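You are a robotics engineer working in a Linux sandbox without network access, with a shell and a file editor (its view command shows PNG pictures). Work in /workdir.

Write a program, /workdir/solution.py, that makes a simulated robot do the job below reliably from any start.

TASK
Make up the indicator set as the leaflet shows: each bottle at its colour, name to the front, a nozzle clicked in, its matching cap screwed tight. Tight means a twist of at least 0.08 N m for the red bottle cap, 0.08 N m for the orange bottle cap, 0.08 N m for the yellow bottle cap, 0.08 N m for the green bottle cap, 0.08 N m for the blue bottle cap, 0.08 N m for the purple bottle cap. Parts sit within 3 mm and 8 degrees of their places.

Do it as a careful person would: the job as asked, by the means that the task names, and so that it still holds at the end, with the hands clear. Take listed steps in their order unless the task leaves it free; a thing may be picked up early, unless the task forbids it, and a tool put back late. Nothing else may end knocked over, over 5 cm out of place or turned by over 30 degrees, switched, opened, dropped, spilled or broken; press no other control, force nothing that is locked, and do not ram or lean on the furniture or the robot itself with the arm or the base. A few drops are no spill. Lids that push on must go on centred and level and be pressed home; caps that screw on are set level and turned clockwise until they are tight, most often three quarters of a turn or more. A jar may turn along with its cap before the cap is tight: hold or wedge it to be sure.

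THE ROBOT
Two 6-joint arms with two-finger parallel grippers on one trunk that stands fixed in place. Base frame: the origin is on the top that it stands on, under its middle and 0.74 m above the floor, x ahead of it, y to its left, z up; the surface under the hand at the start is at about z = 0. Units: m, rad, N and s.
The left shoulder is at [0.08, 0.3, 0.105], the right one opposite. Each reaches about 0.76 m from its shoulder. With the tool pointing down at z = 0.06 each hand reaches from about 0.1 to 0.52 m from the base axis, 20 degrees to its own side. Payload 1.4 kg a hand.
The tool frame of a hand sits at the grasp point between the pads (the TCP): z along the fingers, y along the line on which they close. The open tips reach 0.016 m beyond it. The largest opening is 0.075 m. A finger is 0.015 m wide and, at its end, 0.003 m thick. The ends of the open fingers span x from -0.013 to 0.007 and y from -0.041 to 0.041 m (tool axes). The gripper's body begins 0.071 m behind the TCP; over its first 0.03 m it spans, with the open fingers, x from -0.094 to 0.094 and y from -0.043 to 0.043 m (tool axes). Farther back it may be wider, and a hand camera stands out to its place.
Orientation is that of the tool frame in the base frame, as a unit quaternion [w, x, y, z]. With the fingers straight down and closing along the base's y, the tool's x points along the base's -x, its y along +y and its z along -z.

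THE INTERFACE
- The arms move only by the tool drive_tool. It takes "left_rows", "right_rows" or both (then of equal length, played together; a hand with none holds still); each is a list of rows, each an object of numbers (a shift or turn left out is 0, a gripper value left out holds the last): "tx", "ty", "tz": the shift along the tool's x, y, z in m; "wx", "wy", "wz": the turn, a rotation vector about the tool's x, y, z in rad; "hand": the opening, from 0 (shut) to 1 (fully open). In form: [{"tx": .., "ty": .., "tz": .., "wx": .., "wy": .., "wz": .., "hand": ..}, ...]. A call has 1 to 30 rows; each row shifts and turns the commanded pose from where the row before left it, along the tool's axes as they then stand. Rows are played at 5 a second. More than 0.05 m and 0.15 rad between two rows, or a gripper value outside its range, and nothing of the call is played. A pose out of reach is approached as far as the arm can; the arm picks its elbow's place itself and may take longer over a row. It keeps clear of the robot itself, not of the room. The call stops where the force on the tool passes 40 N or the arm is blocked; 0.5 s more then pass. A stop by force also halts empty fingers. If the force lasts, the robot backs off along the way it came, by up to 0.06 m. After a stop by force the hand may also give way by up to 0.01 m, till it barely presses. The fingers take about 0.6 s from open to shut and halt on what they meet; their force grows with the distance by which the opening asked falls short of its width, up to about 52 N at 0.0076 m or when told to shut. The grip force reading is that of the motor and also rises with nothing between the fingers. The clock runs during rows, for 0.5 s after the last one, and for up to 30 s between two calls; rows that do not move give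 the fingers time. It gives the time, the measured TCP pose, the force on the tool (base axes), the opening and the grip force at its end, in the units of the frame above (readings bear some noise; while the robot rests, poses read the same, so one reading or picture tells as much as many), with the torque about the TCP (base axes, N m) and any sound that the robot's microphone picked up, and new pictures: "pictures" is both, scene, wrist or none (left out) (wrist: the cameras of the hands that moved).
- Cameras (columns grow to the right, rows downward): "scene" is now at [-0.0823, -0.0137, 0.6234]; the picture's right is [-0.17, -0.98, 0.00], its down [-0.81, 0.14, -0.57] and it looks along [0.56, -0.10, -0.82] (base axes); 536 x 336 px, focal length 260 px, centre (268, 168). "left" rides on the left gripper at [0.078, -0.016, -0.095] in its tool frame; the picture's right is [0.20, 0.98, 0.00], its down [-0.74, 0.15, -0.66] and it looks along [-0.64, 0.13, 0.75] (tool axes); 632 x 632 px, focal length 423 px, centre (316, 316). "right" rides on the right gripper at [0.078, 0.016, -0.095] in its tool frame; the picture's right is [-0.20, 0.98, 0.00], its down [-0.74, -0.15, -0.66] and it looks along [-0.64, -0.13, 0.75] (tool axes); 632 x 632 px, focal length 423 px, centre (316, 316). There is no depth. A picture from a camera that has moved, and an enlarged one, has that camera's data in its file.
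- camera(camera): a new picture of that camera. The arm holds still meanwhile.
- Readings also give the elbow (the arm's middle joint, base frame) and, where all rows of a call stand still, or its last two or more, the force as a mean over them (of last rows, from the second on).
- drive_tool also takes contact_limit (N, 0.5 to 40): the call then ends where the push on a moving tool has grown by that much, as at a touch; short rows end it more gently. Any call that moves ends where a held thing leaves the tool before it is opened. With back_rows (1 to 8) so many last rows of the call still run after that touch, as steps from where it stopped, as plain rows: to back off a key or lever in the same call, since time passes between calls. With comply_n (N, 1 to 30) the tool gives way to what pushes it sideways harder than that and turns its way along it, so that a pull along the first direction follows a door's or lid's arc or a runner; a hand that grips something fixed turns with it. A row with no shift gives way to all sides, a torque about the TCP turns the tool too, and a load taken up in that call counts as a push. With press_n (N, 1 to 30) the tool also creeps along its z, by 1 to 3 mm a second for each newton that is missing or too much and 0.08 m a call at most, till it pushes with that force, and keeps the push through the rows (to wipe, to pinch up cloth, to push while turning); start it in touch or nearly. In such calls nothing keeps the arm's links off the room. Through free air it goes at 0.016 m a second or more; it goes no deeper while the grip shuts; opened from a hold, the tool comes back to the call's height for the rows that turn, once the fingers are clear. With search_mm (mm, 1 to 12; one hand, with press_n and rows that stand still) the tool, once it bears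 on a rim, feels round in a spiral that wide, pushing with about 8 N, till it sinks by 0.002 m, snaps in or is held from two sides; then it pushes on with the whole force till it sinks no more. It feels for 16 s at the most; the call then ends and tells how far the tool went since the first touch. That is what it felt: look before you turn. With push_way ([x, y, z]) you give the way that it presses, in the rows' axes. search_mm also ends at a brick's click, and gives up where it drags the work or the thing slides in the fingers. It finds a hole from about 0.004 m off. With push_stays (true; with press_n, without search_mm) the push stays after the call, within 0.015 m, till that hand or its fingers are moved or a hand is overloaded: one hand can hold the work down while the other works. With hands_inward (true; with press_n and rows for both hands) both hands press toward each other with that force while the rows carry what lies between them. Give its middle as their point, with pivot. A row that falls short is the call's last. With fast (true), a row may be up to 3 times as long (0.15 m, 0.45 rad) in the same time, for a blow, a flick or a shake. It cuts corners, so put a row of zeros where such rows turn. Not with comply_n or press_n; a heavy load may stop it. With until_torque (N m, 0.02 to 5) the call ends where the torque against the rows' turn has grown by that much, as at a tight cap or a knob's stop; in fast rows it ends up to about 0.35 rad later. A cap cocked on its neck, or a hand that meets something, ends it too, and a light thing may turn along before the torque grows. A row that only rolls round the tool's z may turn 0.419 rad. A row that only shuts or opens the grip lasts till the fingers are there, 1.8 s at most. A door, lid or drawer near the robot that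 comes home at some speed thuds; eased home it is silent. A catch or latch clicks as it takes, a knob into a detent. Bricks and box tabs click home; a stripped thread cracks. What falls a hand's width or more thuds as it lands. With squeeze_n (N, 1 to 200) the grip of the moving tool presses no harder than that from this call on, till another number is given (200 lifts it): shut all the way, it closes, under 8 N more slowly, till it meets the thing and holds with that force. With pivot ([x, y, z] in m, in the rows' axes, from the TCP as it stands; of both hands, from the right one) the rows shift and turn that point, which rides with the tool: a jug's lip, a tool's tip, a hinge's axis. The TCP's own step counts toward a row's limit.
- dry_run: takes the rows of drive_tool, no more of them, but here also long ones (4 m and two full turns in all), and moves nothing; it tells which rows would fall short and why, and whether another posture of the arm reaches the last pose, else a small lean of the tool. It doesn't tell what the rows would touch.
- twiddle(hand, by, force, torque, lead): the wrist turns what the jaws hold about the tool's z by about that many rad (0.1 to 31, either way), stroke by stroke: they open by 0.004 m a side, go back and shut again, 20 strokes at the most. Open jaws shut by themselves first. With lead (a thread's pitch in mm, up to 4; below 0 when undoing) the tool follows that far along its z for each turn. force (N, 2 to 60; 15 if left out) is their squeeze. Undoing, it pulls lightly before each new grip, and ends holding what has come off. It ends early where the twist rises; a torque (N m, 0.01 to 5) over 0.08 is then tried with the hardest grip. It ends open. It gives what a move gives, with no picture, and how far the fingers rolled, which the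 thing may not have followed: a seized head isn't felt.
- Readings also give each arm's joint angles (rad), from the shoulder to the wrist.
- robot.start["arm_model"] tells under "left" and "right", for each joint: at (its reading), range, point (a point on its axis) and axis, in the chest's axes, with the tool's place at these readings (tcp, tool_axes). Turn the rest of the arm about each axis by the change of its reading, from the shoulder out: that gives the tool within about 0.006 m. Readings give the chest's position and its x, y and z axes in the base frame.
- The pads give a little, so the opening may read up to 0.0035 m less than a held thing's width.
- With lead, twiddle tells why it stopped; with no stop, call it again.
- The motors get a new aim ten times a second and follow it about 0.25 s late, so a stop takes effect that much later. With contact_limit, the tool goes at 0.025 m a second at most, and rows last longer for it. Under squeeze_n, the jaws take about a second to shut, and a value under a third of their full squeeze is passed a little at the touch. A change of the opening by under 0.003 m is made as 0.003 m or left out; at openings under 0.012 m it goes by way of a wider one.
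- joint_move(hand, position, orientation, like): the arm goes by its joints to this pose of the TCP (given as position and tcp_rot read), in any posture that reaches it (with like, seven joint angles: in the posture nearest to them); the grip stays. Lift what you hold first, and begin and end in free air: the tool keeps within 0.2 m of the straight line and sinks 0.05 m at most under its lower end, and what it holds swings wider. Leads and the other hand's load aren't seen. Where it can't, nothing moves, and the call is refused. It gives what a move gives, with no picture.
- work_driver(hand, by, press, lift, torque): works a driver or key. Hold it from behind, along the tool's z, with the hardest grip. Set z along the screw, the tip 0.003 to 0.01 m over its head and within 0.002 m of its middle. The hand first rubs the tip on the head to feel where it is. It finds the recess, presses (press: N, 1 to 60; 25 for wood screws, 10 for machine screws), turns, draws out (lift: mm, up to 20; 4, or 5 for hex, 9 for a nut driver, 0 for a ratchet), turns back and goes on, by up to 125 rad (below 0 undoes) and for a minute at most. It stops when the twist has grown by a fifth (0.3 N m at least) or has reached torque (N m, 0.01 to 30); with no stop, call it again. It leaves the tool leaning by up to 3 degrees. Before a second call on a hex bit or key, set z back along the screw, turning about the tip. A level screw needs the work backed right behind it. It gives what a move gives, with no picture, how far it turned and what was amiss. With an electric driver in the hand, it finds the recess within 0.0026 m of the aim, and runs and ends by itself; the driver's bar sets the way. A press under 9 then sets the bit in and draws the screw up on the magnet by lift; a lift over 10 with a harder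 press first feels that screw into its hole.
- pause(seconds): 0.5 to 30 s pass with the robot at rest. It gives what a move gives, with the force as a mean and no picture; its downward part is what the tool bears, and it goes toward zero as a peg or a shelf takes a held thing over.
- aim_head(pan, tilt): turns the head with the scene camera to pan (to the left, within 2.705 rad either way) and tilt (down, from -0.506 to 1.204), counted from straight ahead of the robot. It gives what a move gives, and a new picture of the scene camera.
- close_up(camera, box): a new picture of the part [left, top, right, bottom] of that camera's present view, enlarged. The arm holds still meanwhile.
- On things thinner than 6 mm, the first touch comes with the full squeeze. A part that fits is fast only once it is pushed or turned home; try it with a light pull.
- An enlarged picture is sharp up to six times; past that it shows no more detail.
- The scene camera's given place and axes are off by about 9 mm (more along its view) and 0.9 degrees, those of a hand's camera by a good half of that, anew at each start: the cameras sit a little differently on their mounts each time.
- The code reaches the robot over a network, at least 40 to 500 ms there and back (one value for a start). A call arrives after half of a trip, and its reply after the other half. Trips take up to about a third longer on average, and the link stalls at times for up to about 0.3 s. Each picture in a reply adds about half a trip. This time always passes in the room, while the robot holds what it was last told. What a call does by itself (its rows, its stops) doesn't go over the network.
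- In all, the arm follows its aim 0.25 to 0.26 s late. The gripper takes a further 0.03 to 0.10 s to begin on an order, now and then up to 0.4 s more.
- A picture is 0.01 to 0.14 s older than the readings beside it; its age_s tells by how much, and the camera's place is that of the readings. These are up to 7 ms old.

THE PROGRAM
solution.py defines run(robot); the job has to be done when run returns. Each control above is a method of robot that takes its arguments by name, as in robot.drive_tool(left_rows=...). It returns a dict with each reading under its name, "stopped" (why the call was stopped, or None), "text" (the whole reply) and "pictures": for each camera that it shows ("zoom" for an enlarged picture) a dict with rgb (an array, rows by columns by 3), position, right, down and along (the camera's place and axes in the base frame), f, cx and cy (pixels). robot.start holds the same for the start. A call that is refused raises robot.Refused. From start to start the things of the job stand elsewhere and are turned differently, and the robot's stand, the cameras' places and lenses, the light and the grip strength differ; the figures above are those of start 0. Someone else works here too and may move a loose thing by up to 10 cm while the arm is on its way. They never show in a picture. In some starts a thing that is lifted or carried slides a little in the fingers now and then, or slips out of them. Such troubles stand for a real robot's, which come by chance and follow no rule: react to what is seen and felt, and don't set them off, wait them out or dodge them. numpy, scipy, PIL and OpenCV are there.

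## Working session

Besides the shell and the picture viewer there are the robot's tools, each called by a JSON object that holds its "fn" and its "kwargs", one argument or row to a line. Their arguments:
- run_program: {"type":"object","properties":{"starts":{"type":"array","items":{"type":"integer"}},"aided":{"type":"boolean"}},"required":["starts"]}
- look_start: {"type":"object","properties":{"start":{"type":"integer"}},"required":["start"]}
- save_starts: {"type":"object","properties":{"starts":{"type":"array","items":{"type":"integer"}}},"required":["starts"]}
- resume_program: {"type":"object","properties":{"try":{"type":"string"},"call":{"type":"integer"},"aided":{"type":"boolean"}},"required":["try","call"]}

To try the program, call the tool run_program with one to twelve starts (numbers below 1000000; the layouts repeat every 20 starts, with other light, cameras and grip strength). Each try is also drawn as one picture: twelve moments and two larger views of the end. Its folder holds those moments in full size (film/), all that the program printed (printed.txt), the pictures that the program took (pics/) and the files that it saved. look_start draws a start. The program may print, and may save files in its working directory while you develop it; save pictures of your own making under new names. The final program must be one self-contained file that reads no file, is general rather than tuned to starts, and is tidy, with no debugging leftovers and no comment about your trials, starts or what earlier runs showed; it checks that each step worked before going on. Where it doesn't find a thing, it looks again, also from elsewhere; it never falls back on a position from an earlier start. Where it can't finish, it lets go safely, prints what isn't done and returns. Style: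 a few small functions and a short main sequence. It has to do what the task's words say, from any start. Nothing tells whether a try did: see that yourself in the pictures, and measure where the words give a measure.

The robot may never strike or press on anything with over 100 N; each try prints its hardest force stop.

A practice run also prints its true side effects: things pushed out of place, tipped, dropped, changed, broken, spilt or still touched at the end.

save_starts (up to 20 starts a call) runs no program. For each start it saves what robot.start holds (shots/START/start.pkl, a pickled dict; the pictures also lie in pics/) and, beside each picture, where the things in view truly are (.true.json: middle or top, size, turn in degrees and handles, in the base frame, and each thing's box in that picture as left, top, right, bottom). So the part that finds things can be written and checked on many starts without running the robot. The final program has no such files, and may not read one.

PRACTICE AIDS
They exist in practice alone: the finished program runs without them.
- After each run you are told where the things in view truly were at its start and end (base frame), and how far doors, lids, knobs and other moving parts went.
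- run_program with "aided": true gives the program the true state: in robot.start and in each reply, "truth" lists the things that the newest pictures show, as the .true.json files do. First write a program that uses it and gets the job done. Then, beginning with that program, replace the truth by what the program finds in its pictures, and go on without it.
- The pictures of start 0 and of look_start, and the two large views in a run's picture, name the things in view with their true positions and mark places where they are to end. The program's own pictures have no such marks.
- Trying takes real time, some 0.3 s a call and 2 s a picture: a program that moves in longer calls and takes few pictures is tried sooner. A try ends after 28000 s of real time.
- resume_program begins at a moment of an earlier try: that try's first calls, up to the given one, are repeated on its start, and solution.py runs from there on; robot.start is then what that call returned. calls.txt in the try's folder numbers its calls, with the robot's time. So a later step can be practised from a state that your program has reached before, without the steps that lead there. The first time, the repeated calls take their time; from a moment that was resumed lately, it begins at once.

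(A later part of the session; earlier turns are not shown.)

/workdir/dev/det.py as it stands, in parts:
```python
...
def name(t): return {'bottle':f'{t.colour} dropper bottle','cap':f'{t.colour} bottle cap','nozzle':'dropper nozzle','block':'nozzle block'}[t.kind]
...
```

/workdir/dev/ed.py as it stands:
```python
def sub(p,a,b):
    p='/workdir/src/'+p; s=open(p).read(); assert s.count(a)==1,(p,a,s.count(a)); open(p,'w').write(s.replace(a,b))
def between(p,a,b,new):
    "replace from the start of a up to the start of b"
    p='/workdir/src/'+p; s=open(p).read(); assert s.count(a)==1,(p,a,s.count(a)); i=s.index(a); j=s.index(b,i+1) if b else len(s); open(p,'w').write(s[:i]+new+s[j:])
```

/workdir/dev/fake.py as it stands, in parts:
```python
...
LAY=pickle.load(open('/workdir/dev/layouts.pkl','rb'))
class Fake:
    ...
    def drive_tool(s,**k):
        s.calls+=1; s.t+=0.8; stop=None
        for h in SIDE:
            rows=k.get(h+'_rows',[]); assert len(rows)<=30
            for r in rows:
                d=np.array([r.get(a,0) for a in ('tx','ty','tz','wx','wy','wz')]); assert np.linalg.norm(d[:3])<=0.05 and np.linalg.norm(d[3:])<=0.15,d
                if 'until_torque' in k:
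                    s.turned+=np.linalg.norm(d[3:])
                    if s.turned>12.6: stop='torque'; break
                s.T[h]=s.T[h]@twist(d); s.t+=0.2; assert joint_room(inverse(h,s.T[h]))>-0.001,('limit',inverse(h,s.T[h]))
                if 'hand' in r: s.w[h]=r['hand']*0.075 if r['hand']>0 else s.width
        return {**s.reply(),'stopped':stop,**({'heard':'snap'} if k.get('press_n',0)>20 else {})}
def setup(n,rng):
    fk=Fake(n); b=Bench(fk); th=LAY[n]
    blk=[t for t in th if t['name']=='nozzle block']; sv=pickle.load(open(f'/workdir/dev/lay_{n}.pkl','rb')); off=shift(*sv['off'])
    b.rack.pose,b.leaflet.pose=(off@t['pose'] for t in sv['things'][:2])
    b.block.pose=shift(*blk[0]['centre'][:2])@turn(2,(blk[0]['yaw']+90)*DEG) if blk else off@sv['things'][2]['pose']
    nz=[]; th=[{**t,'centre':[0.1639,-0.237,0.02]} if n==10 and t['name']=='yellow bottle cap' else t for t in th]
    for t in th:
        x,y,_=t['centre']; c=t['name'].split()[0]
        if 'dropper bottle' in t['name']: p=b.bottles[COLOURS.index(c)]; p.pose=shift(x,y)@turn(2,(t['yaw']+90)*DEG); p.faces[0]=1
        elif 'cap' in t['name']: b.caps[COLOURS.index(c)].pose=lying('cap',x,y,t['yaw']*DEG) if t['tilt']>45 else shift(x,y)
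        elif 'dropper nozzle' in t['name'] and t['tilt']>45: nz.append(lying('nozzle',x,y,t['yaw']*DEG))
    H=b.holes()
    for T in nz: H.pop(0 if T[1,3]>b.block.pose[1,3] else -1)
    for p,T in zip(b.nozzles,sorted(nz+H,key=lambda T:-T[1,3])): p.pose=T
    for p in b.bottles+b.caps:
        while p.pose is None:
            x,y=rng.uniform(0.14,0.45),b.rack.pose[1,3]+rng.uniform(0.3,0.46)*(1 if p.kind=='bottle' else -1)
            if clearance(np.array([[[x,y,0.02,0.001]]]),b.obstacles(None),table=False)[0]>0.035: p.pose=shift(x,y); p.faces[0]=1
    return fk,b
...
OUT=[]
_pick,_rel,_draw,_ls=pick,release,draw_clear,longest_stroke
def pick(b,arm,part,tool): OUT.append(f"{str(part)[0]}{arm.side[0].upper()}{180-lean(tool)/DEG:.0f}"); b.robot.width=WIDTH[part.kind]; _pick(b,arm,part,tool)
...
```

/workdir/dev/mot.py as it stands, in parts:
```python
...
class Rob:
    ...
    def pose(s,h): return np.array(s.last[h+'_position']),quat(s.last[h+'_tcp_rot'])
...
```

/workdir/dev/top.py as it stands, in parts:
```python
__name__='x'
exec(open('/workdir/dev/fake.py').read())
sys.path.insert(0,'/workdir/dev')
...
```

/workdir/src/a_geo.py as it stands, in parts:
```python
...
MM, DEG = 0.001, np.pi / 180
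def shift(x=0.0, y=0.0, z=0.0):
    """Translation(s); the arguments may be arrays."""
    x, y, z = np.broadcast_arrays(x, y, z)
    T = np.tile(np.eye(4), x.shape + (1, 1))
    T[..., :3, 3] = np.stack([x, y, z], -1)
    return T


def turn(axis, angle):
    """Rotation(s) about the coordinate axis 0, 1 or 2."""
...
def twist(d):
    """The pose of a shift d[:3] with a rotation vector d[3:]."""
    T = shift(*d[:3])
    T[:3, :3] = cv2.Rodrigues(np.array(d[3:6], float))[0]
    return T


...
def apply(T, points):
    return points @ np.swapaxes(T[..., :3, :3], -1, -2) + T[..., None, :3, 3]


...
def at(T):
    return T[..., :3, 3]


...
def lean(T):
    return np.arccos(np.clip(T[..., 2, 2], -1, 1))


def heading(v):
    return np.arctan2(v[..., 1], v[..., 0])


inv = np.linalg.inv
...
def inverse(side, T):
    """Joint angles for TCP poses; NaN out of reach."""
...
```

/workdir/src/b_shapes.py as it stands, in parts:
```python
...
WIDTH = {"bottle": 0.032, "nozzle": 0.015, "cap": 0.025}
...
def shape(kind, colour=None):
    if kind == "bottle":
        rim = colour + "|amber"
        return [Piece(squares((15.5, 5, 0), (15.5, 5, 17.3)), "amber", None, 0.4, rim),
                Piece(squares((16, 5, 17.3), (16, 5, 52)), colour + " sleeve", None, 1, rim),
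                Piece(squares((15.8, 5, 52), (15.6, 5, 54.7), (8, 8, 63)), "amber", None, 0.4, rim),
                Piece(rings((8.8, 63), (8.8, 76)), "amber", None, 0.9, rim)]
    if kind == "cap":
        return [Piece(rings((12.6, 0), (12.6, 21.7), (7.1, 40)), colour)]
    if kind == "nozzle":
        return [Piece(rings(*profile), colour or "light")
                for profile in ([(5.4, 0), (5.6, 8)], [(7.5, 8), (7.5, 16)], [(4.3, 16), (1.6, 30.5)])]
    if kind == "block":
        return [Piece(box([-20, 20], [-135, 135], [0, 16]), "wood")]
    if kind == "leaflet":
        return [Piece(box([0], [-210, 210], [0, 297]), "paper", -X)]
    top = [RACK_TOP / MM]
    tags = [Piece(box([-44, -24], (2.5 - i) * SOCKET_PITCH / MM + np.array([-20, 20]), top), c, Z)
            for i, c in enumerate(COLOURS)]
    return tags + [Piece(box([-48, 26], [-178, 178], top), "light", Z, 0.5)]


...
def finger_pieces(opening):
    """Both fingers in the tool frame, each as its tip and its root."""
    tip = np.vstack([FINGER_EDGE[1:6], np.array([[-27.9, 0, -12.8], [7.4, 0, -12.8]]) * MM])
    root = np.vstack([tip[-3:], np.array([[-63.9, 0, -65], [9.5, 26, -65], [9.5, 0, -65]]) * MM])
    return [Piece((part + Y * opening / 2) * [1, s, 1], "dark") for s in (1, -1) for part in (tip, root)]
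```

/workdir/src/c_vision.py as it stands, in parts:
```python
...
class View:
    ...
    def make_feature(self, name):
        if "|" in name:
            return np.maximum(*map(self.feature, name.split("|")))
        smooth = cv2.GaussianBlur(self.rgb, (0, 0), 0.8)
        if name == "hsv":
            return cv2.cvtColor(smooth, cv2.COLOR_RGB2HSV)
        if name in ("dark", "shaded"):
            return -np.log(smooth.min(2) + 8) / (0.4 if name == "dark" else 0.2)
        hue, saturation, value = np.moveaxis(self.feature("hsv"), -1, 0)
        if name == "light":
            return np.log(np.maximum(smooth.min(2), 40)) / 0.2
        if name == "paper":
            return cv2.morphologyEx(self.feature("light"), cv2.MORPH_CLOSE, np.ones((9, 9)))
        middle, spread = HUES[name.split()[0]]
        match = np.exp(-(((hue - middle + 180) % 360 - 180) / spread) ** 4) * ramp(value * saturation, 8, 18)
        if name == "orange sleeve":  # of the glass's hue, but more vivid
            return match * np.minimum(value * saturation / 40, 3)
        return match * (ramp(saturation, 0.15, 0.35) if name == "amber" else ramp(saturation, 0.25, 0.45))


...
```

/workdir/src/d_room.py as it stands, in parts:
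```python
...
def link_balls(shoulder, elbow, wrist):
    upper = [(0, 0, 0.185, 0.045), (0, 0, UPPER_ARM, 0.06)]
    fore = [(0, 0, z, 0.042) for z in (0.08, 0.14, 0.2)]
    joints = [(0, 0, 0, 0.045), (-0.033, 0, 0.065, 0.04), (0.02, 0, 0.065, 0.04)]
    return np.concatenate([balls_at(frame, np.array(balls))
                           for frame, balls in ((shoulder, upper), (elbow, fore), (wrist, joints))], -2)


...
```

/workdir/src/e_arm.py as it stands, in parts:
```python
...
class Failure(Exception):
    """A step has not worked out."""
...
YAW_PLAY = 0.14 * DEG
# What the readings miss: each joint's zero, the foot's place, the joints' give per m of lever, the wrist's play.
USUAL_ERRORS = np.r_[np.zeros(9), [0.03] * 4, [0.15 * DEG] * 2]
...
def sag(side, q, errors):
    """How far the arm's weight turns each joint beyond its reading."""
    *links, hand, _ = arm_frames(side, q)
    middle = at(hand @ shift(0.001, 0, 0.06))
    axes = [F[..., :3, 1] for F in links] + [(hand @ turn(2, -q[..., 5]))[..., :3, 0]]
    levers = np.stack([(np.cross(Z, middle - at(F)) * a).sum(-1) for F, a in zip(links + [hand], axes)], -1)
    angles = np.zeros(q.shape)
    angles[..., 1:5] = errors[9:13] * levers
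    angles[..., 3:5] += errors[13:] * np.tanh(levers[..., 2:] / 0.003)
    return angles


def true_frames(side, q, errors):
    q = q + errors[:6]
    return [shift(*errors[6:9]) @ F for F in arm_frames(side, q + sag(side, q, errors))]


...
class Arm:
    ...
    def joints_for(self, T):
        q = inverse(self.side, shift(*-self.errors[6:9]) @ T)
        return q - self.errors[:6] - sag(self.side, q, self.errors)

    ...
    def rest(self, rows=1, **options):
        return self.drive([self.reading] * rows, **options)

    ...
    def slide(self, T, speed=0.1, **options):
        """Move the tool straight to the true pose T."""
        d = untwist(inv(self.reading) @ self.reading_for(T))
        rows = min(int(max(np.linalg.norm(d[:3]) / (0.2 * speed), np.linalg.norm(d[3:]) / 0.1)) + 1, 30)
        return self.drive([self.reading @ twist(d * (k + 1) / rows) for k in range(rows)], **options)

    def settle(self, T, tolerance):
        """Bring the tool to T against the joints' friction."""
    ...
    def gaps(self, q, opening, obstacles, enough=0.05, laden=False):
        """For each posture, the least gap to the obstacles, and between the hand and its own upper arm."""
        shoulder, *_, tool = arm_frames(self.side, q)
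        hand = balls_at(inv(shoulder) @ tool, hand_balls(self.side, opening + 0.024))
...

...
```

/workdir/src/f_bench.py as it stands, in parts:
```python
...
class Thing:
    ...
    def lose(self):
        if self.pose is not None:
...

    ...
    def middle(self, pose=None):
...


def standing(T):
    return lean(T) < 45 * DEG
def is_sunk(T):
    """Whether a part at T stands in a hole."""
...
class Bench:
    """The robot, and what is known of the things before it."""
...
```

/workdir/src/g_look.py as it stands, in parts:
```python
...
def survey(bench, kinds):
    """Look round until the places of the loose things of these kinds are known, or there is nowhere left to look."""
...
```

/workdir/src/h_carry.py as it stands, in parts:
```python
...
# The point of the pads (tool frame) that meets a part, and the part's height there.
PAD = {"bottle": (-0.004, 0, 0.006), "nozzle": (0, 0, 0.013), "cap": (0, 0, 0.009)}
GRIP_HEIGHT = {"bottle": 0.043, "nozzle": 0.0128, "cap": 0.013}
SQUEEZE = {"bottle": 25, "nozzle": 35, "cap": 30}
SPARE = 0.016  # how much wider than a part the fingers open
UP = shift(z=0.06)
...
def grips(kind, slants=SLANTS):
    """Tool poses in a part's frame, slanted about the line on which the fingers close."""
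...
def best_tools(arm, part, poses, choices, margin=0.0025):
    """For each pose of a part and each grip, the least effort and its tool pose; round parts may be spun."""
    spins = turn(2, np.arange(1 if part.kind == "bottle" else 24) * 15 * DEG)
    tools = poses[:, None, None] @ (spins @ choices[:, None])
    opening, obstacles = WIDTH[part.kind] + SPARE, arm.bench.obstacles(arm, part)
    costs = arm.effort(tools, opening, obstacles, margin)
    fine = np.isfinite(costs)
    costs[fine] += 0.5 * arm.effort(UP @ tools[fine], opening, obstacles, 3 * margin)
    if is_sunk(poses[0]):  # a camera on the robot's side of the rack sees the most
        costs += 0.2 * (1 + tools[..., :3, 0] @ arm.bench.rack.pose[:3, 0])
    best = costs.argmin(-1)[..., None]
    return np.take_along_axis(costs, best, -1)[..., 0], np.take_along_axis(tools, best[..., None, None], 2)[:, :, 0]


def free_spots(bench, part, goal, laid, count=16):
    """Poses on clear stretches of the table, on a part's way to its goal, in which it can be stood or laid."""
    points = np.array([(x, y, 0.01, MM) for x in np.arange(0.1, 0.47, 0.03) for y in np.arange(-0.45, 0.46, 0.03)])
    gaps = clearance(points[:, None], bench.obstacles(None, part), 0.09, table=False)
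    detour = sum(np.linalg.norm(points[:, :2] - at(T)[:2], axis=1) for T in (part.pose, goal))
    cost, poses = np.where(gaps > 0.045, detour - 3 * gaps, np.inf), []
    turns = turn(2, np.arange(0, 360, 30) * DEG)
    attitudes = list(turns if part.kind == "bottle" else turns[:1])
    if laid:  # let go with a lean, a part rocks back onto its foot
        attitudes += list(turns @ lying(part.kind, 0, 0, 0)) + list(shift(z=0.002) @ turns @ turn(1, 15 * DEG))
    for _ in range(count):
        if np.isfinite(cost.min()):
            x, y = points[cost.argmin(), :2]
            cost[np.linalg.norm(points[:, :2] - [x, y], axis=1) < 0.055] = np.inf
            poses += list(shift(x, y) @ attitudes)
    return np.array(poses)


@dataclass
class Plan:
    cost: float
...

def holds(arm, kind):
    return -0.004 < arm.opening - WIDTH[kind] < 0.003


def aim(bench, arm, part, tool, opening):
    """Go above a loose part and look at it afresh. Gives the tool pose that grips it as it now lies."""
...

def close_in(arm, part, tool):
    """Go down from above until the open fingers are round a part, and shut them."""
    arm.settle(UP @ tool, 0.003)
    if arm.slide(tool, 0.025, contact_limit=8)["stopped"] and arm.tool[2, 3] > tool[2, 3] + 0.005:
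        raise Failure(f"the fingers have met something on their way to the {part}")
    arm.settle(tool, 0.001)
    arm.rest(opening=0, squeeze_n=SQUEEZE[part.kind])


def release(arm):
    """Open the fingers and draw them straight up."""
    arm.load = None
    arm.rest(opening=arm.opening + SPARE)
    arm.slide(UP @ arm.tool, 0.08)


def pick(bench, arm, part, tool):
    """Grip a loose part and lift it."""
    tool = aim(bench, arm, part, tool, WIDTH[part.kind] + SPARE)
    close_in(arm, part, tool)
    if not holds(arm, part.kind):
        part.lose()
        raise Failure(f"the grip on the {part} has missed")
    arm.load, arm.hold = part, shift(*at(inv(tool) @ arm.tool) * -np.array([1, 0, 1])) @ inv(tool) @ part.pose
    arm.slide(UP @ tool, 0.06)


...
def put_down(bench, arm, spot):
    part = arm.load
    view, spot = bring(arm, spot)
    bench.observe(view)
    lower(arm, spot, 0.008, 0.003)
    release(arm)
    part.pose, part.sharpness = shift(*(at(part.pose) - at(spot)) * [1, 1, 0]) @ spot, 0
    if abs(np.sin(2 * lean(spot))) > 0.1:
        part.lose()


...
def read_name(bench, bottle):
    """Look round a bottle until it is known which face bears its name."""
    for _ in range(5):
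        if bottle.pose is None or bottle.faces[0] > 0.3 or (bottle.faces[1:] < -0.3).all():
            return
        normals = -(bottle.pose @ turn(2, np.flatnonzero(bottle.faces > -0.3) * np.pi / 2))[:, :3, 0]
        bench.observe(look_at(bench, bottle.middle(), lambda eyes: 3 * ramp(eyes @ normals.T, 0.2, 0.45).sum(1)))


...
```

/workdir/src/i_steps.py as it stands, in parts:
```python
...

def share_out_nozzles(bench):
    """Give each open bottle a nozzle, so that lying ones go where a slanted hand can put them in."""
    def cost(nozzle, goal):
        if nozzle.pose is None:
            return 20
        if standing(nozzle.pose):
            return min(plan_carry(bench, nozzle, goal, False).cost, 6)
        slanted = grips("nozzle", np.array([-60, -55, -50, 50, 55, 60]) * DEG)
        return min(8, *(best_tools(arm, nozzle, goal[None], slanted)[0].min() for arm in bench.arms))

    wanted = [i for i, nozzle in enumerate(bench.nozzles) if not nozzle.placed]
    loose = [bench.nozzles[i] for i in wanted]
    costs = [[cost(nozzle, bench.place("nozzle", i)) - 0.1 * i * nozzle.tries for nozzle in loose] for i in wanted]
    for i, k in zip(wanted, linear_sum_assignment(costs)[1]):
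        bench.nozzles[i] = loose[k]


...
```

View /tmp/a.png

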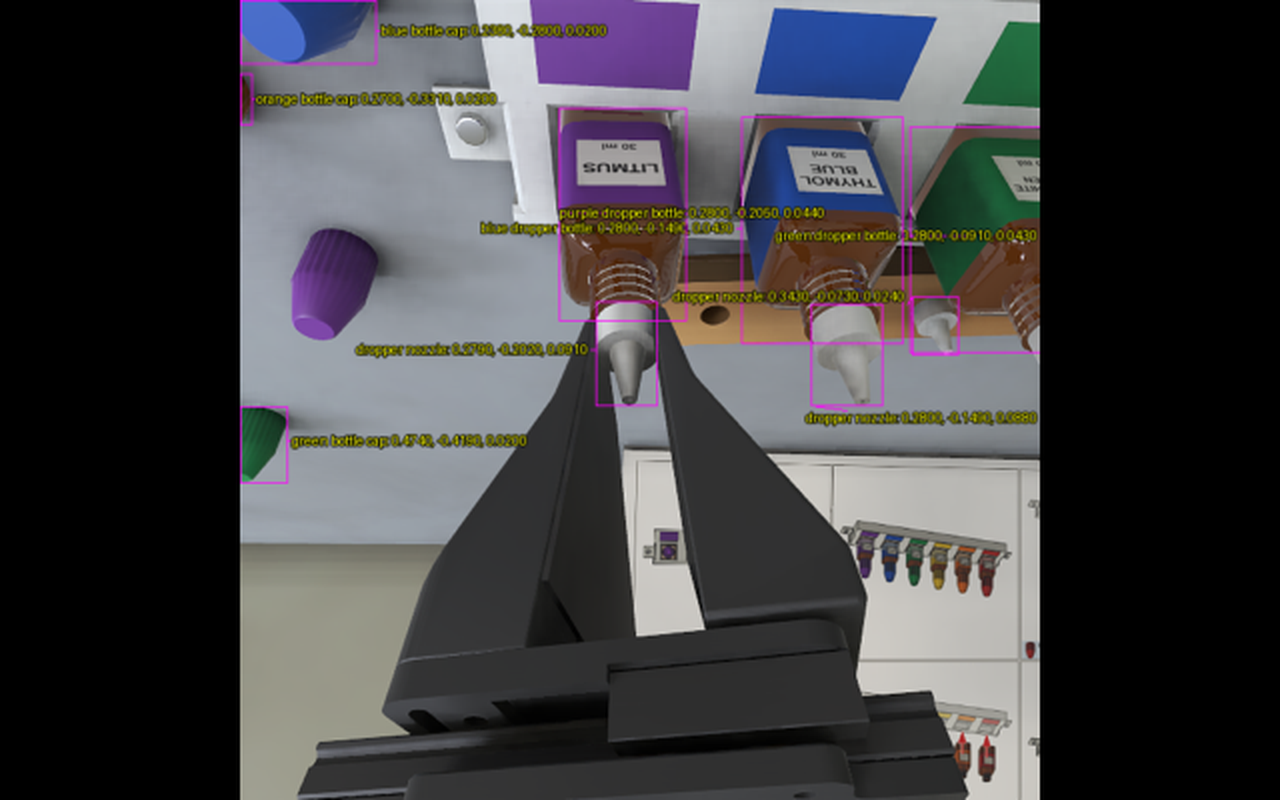

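```bash
cd /workdir && cp -r src /tmp/src_old4 && python3 - <<'E'
exec(open('dev/ed.py').read())
# shapes
sub('b_shapes.py',"([(5.4, 0), (5.6, 8)], [(7.5, 8), (7.5, 16)], [(4.3, 16), (1.6, 30.5)])","([(5.4, 0), (5.7, 8)], [(7.6, 8), (7.6, 16.5)], [(4.6, 16.5), (1.5, 31)])")
sub('b_shapes.py','''colour + " sleeve", None, 1, rim)''','''"vivid " + colour, None, 1, rim)''')
sub('b_shapes.py',"(7.1, 40)), colour)]",'''(7.1, 40)), "vivid " + colour)]''')
sub('c_vision.py',"HUES[name.split()[0]]","HUES[name.split()[-1]]")
sub('c_vision.py','''name == "orange sleeve":  # of the glass's hue, but more vivid''','''name == "vivid orange":  # of the hue of the glass, which is duller''')
sub('d_room.py',"(-0.033, 0, 0.065, 0.04), (0.02, 0, 0.065, 0.04)]","(-0.057, 0, 0.078, 0.046), (0.01, 0, 0.065, 0.045)]")
# arm model
between('e_arm.py',"# What the readings miss","def sag",'''# What the readings miss: each joint's zero, the foot's pose, the joints' give per m of lever, the wrist's play.
USUAL_ERRORS = np.r_[np.zeros(10), -0.5 * DEG, 0, [0.028] * 4, [0.15 * DEG] * 2]
ERROR_SPREAD = np.r_[[2.5 * DEG] * 6, 0.015, 0.015, 0.006, [0.4 * DEG] * 3, [0.005] * 4, [0.1 * DEG] * 2]


''')
sub('e_arm.py',"errors[9:13] * levers","errors[12:16] * levers")
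sub('e_arm.py',"errors[13:] * np.tanh","errors[16:] * np.tanh")
sub('e_arm.py',"[shift(*errors[6:9]) @ F for F","[twist(errors[6:12]) @ F for F")
sub('e_arm.py',"shift(*-self.errors[6:9]) @ T","inv(twist(self.errors[6:12])) @ T")
# planning
between('h_carry.py',"    if is_sunk(poses[0]):  # a camera","    best = costs",'''    if is_sunk(poses[0]):  # a slanted wrist gives way under a push; a camera on the rack's near side sees the most
        slant = np.pi - lean(tools)
        costs += np.where(slant < 33 * DEG, 2 * slant ** 2, np.inf) + 0.2 * tools[..., :3, 0] @ arm.bench.rack.pose[:3, 0]
''')
sub('h_carry.py','''    if laid:  # let go with a lean, a part rocks back onto its foot
''','''    if laid:
''')
between('h_carry.py',"@dataclass\nclass Plan","def holds",'''def at_rest(T):
    """How parts that are let go at T come to rest: one with a lean rocks back onto its foot."""
    return np.where(standing(T)[..., None, None], shift(T[..., 0, 3], T[..., 1, 3]) @ turn(2, heading(T[..., 0])), T)


@dataclass
class Plan:
    cost: float
    arm: Arm
    tool: np.ndarray  # where to grip
    spot: np.ndarray = None  # where to put the part down for another grip, if it cannot go straight to its goal


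def plan_carry(bench, part, goal, detours=True):
    """The first leg of the easiest way to get a part to its goal."""
    def offers(poses):
        """Costs and tool poses, by arm, pose and grip."""
        return map(np.array, zip(*(best_tools(arm, part, poses, grips(part.kind)) for arm in bench.arms)))

    (start, tools), (end, _) = offers(part.pose[None]), offers(goal[None])
    onward, spots = end, []
    if detours and (start + end).min() > 3:
        spots = free_spots(bench, part, goal, not standing(part.pose))
        (stops, _), (restarts, _) = offers(spots), offers(at_rest(spots))
        for _ in range(3):
            remaining = (restarts + onward.min(1, keepdims=True)).min((0, 2))
            onward = np.concatenate([end, stops + 1 + remaining[:, None]], 1)
    total = start + onward
    side, spot, grip = np.unravel_index(total.argmin(), total.shape)
    return Plan(total.min(), bench.arms[side], tools[side, 0, grip], spots[spot - 1] if spot else None)


''')
between('h_carry.py',"def close_in","def release",'''def fingertips(arm, tool):
    """The height of the fingers' lowest corner, with the tool at this pose."""
    return apply(tool, np.vstack([piece.corners for piece in finger_pieces(arm.opening)]))[:, 2].min()


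def feel_table(arm, part, tool):
    """Touch the table with the fingers open round a part. That tells the hand's true height, and so how far off the
    part was when the camera saw it from above. Gives the tool pose that grips it."""
    sight = part.middle() - at(arm.tool @ arm.mount)
    arm.slide(shift(z=-0.035) @ tool, 0.025, contact_limit=4)
    error = fingertips(arm, arm.tool)
    if abs(error) > 0.009:
        raise Failure(f"the fingers have met something on their way to the {part}")
    arm.correction = shift(z=-error) @ arm.correction
    change = shift(*(sight[:2] * error / sight[2]))
    part.pose = change @ part.pose
    return change @ tool


def close_in(arm, part, tool):
    """Go down from above until the open fingers are round a part, and shut them. Gives the tool pose aimed at."""
    arm.settle(UP @ tool, 0.003)
    height, obstacles = fingertips(arm, tool), arm.bench.obstacles(arm, part)
    if height < 0.012 and arm.gaps(arm.joints_for(shift(z=-height) @ tool)[None], arm.opening, obstacles)[0] > 0:
        tool = feel_table(arm, part, tool)
    elif arm.slide(tool, 0.025, contact_limit=8)["stopped"] and arm.tool[2, 3] > tool[2, 3] + 0.005:
        raise Failure(f"the fingers have met something on their way to the {part}")
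    arm.settle(tool, 0.001)
    arm.rest(opening=0, squeeze_n=SQUEEZE[part.kind])
    return tool


''')
sub('h_carry.py','''    tool = aim(bench, arm, part, tool, WIDTH[part.kind] + SPARE)
    close_in(arm, part, tool)
''','''    tool = close_in(arm, part, aim(bench, arm, part, tool, WIDTH[part.kind] + SPARE))
''')
sub('h_carry.py','''    part.pose, part.sharpness = shift(*(at(part.pose) - at(spot)) * [1, 1, 0]) @ spot, 0
    if abs(np.sin(2 * lean(spot))) > 0.1:
        part.lose()
''','''    part.pose, part.sharpness = at_rest(shift(*(at(part.pose) - at(spot)) * [1, 1, 0]) @ spot), 0
''')
sub('h_carry.py',"    for _ in range(5):\n        survey(bench, (\"block\", part.kind))","    for _ in range(7):\n        survey(bench, (\"block\", part.kind))")
between('i_steps.py',"def share_out_nozzles","    wanted = [i for i, nozzle",'''def share_out_nozzles(bench):
    """Give each open bottle a nozzle, so that as many as can be go straight from their places."""
    def cost(nozzle, goal):
        return 20 if nozzle.pose is None else min(plan_carry(bench, nozzle, goal, False).cost, 6)

''')
E
sed -i 's/^PAD = {"bottle": (-0.004, 0, 0.006), "nozzle": (0, 0, 0.013)/PAD = {"bottle": (-0.004, 0, 0.006), "nozzle": (0, 0, 0.013)/' src/h_carry.py
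python3 - <<'E'
s=open('/workdir/dev/fake.py').read()
s=s.replace("                s.T[h]=s.T[h]@twist(d); s.t+=0.2;","""                if k.get('contact_limit')==4:
                    arm=s.bench.arms[h=='right']; low=fingertips(arm,true_frames(h,inverse(h,s.T[h]@twist(d)),arm.errors)[-1])
                    if low<0: s.T[h]=shift(z=-low)@s.T[h]@twist(d); stop='touch'; break
                s.T[h]=s.T[h]@twist(d); s.t+=0.2;""").replace("b=Bench(fk); th=LAY[n]","b=fk.bench=Bench(fk); th=LAY[n]")
s=s.replace("_pick,_rel,_draw,_ls=","_ft=feel_table\ndef feel_table(*a): OUT[-1]+='t'; return _ft(*a)\n_pick,_rel,_draw,_ls=")
open('/workdir/dev/fake.py','w').write(s)
E
cat > dev/fakeall.sh <<'E'
cd /workdir; (timeout 560 python3 dev/fake.py 0 1 2 3 4 5 6 7 8 9 > /tmp/f1.txt 2>&1 & timeout 560 python3 dev/fake.py 10 11 12 13 14 15 16 17 18 19 > /tmp/f2.txt 2>&1; wait); cat /tmp/f1.txt /tmp/f2.txt | sed -E "$1" | uniq | cut -c1-400
E
sh dev/fakeall.sh 's/ \|[^|]*\|/ |/; s/ [nroygbp][LR](0t?>0|10t?>10)(\/[LR][23][0-9]s[01]+)?\b/ ./g'
```

```text
0 | . . . . . . | . . yR20>20/R31s0 .- gR35t>40+ . . pR40t>35+ . t 1068 calls 522 cpu 71 
1 | . . . nR20t>20- nR30t>45+ . . . | rR20t>20/L25s10 . yR20t>20/R22s10 . . . t 1054 calls 522 cpu 60 
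2 | . . drawt .- nR30t>46+ . . . . | .- rR30t>45+ . . . . . . t 1123 calls 562 cpu 92 
3 | nR40t>35+ . . . . . . | . oR40t>35+ . . . bR40t>35+ . . t 1064 calls 525 cpu 44 
4 | . nL15t>15- nL40t>35+ . .- nR35t>40+ . . . . | rR20t>20/L25s10 . yR35t>40+ . . bR30t>45+ . . t 1149 calls 574 cpu 74 
5 | . . . drawt nR40t>36+ . . . | .+ . oR15t>15- oR30t>45+ . . . . pR40t>35+ . t 1130 calls 560 cpu 68 
6 | . . .- nR35t>41+ . . . . | rR20t>20/L25s10 . . . . pR35t>40+ . t 1071 calls 535 cpu 44 
7 | . nL40t>35+ . . . . . | rR40t>35+ rR20t>20/L25s10 . . . . . t 1052 calls 519 cpu 36 
8 | . .- nR30t>45+ . . . . . | rR20t>20/L25s10 . . . . . t 1052 calls 524 cpu 36 
10 | .- nR30t>45+ . drawt .- nL30t>45+ . . . . . | . . draw . gR40t>35+ . .- bR40t>36+ . . t 1244 calls 616 cpu 142 
11 | . . . . . . | rR40t>35+ .+ . .- oR30t>45+ . .- yR40t>36+ . . . . t 1145 calls 565 cpu 87 
12 | . . . . . . | rR20t>20/L31s0 . . . . . t 1000 calls 486 cpu 24 
13 | . .- nL40t>35+ . . . . . | rR20t>20/L25s10 . yR35t>40+ . .- gR35t>40+ . . . t 1123 calls 559 cpu 63 
14 | . .- nR30t>45+ . . . . . | rR20t>20/L25s10 . . .- gR40t>35+ . . . t 1097 calls 549 cpu 59 
15 | . . nL30t>46+ . . . . | rR20t>20- rR30t>45+ . oR20t>20/L25s10 . .- gR35t>40+ . . . t 1101 calls 552 cpu 64 
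Trouble at purple: there is no room to turn the purple cap.
16 | . . . . . . | . . . .- gR40t>35+ . .- bR40t>35+ ./R19s10 . t 1033 calls 521 cpu 69 UNDONE
```

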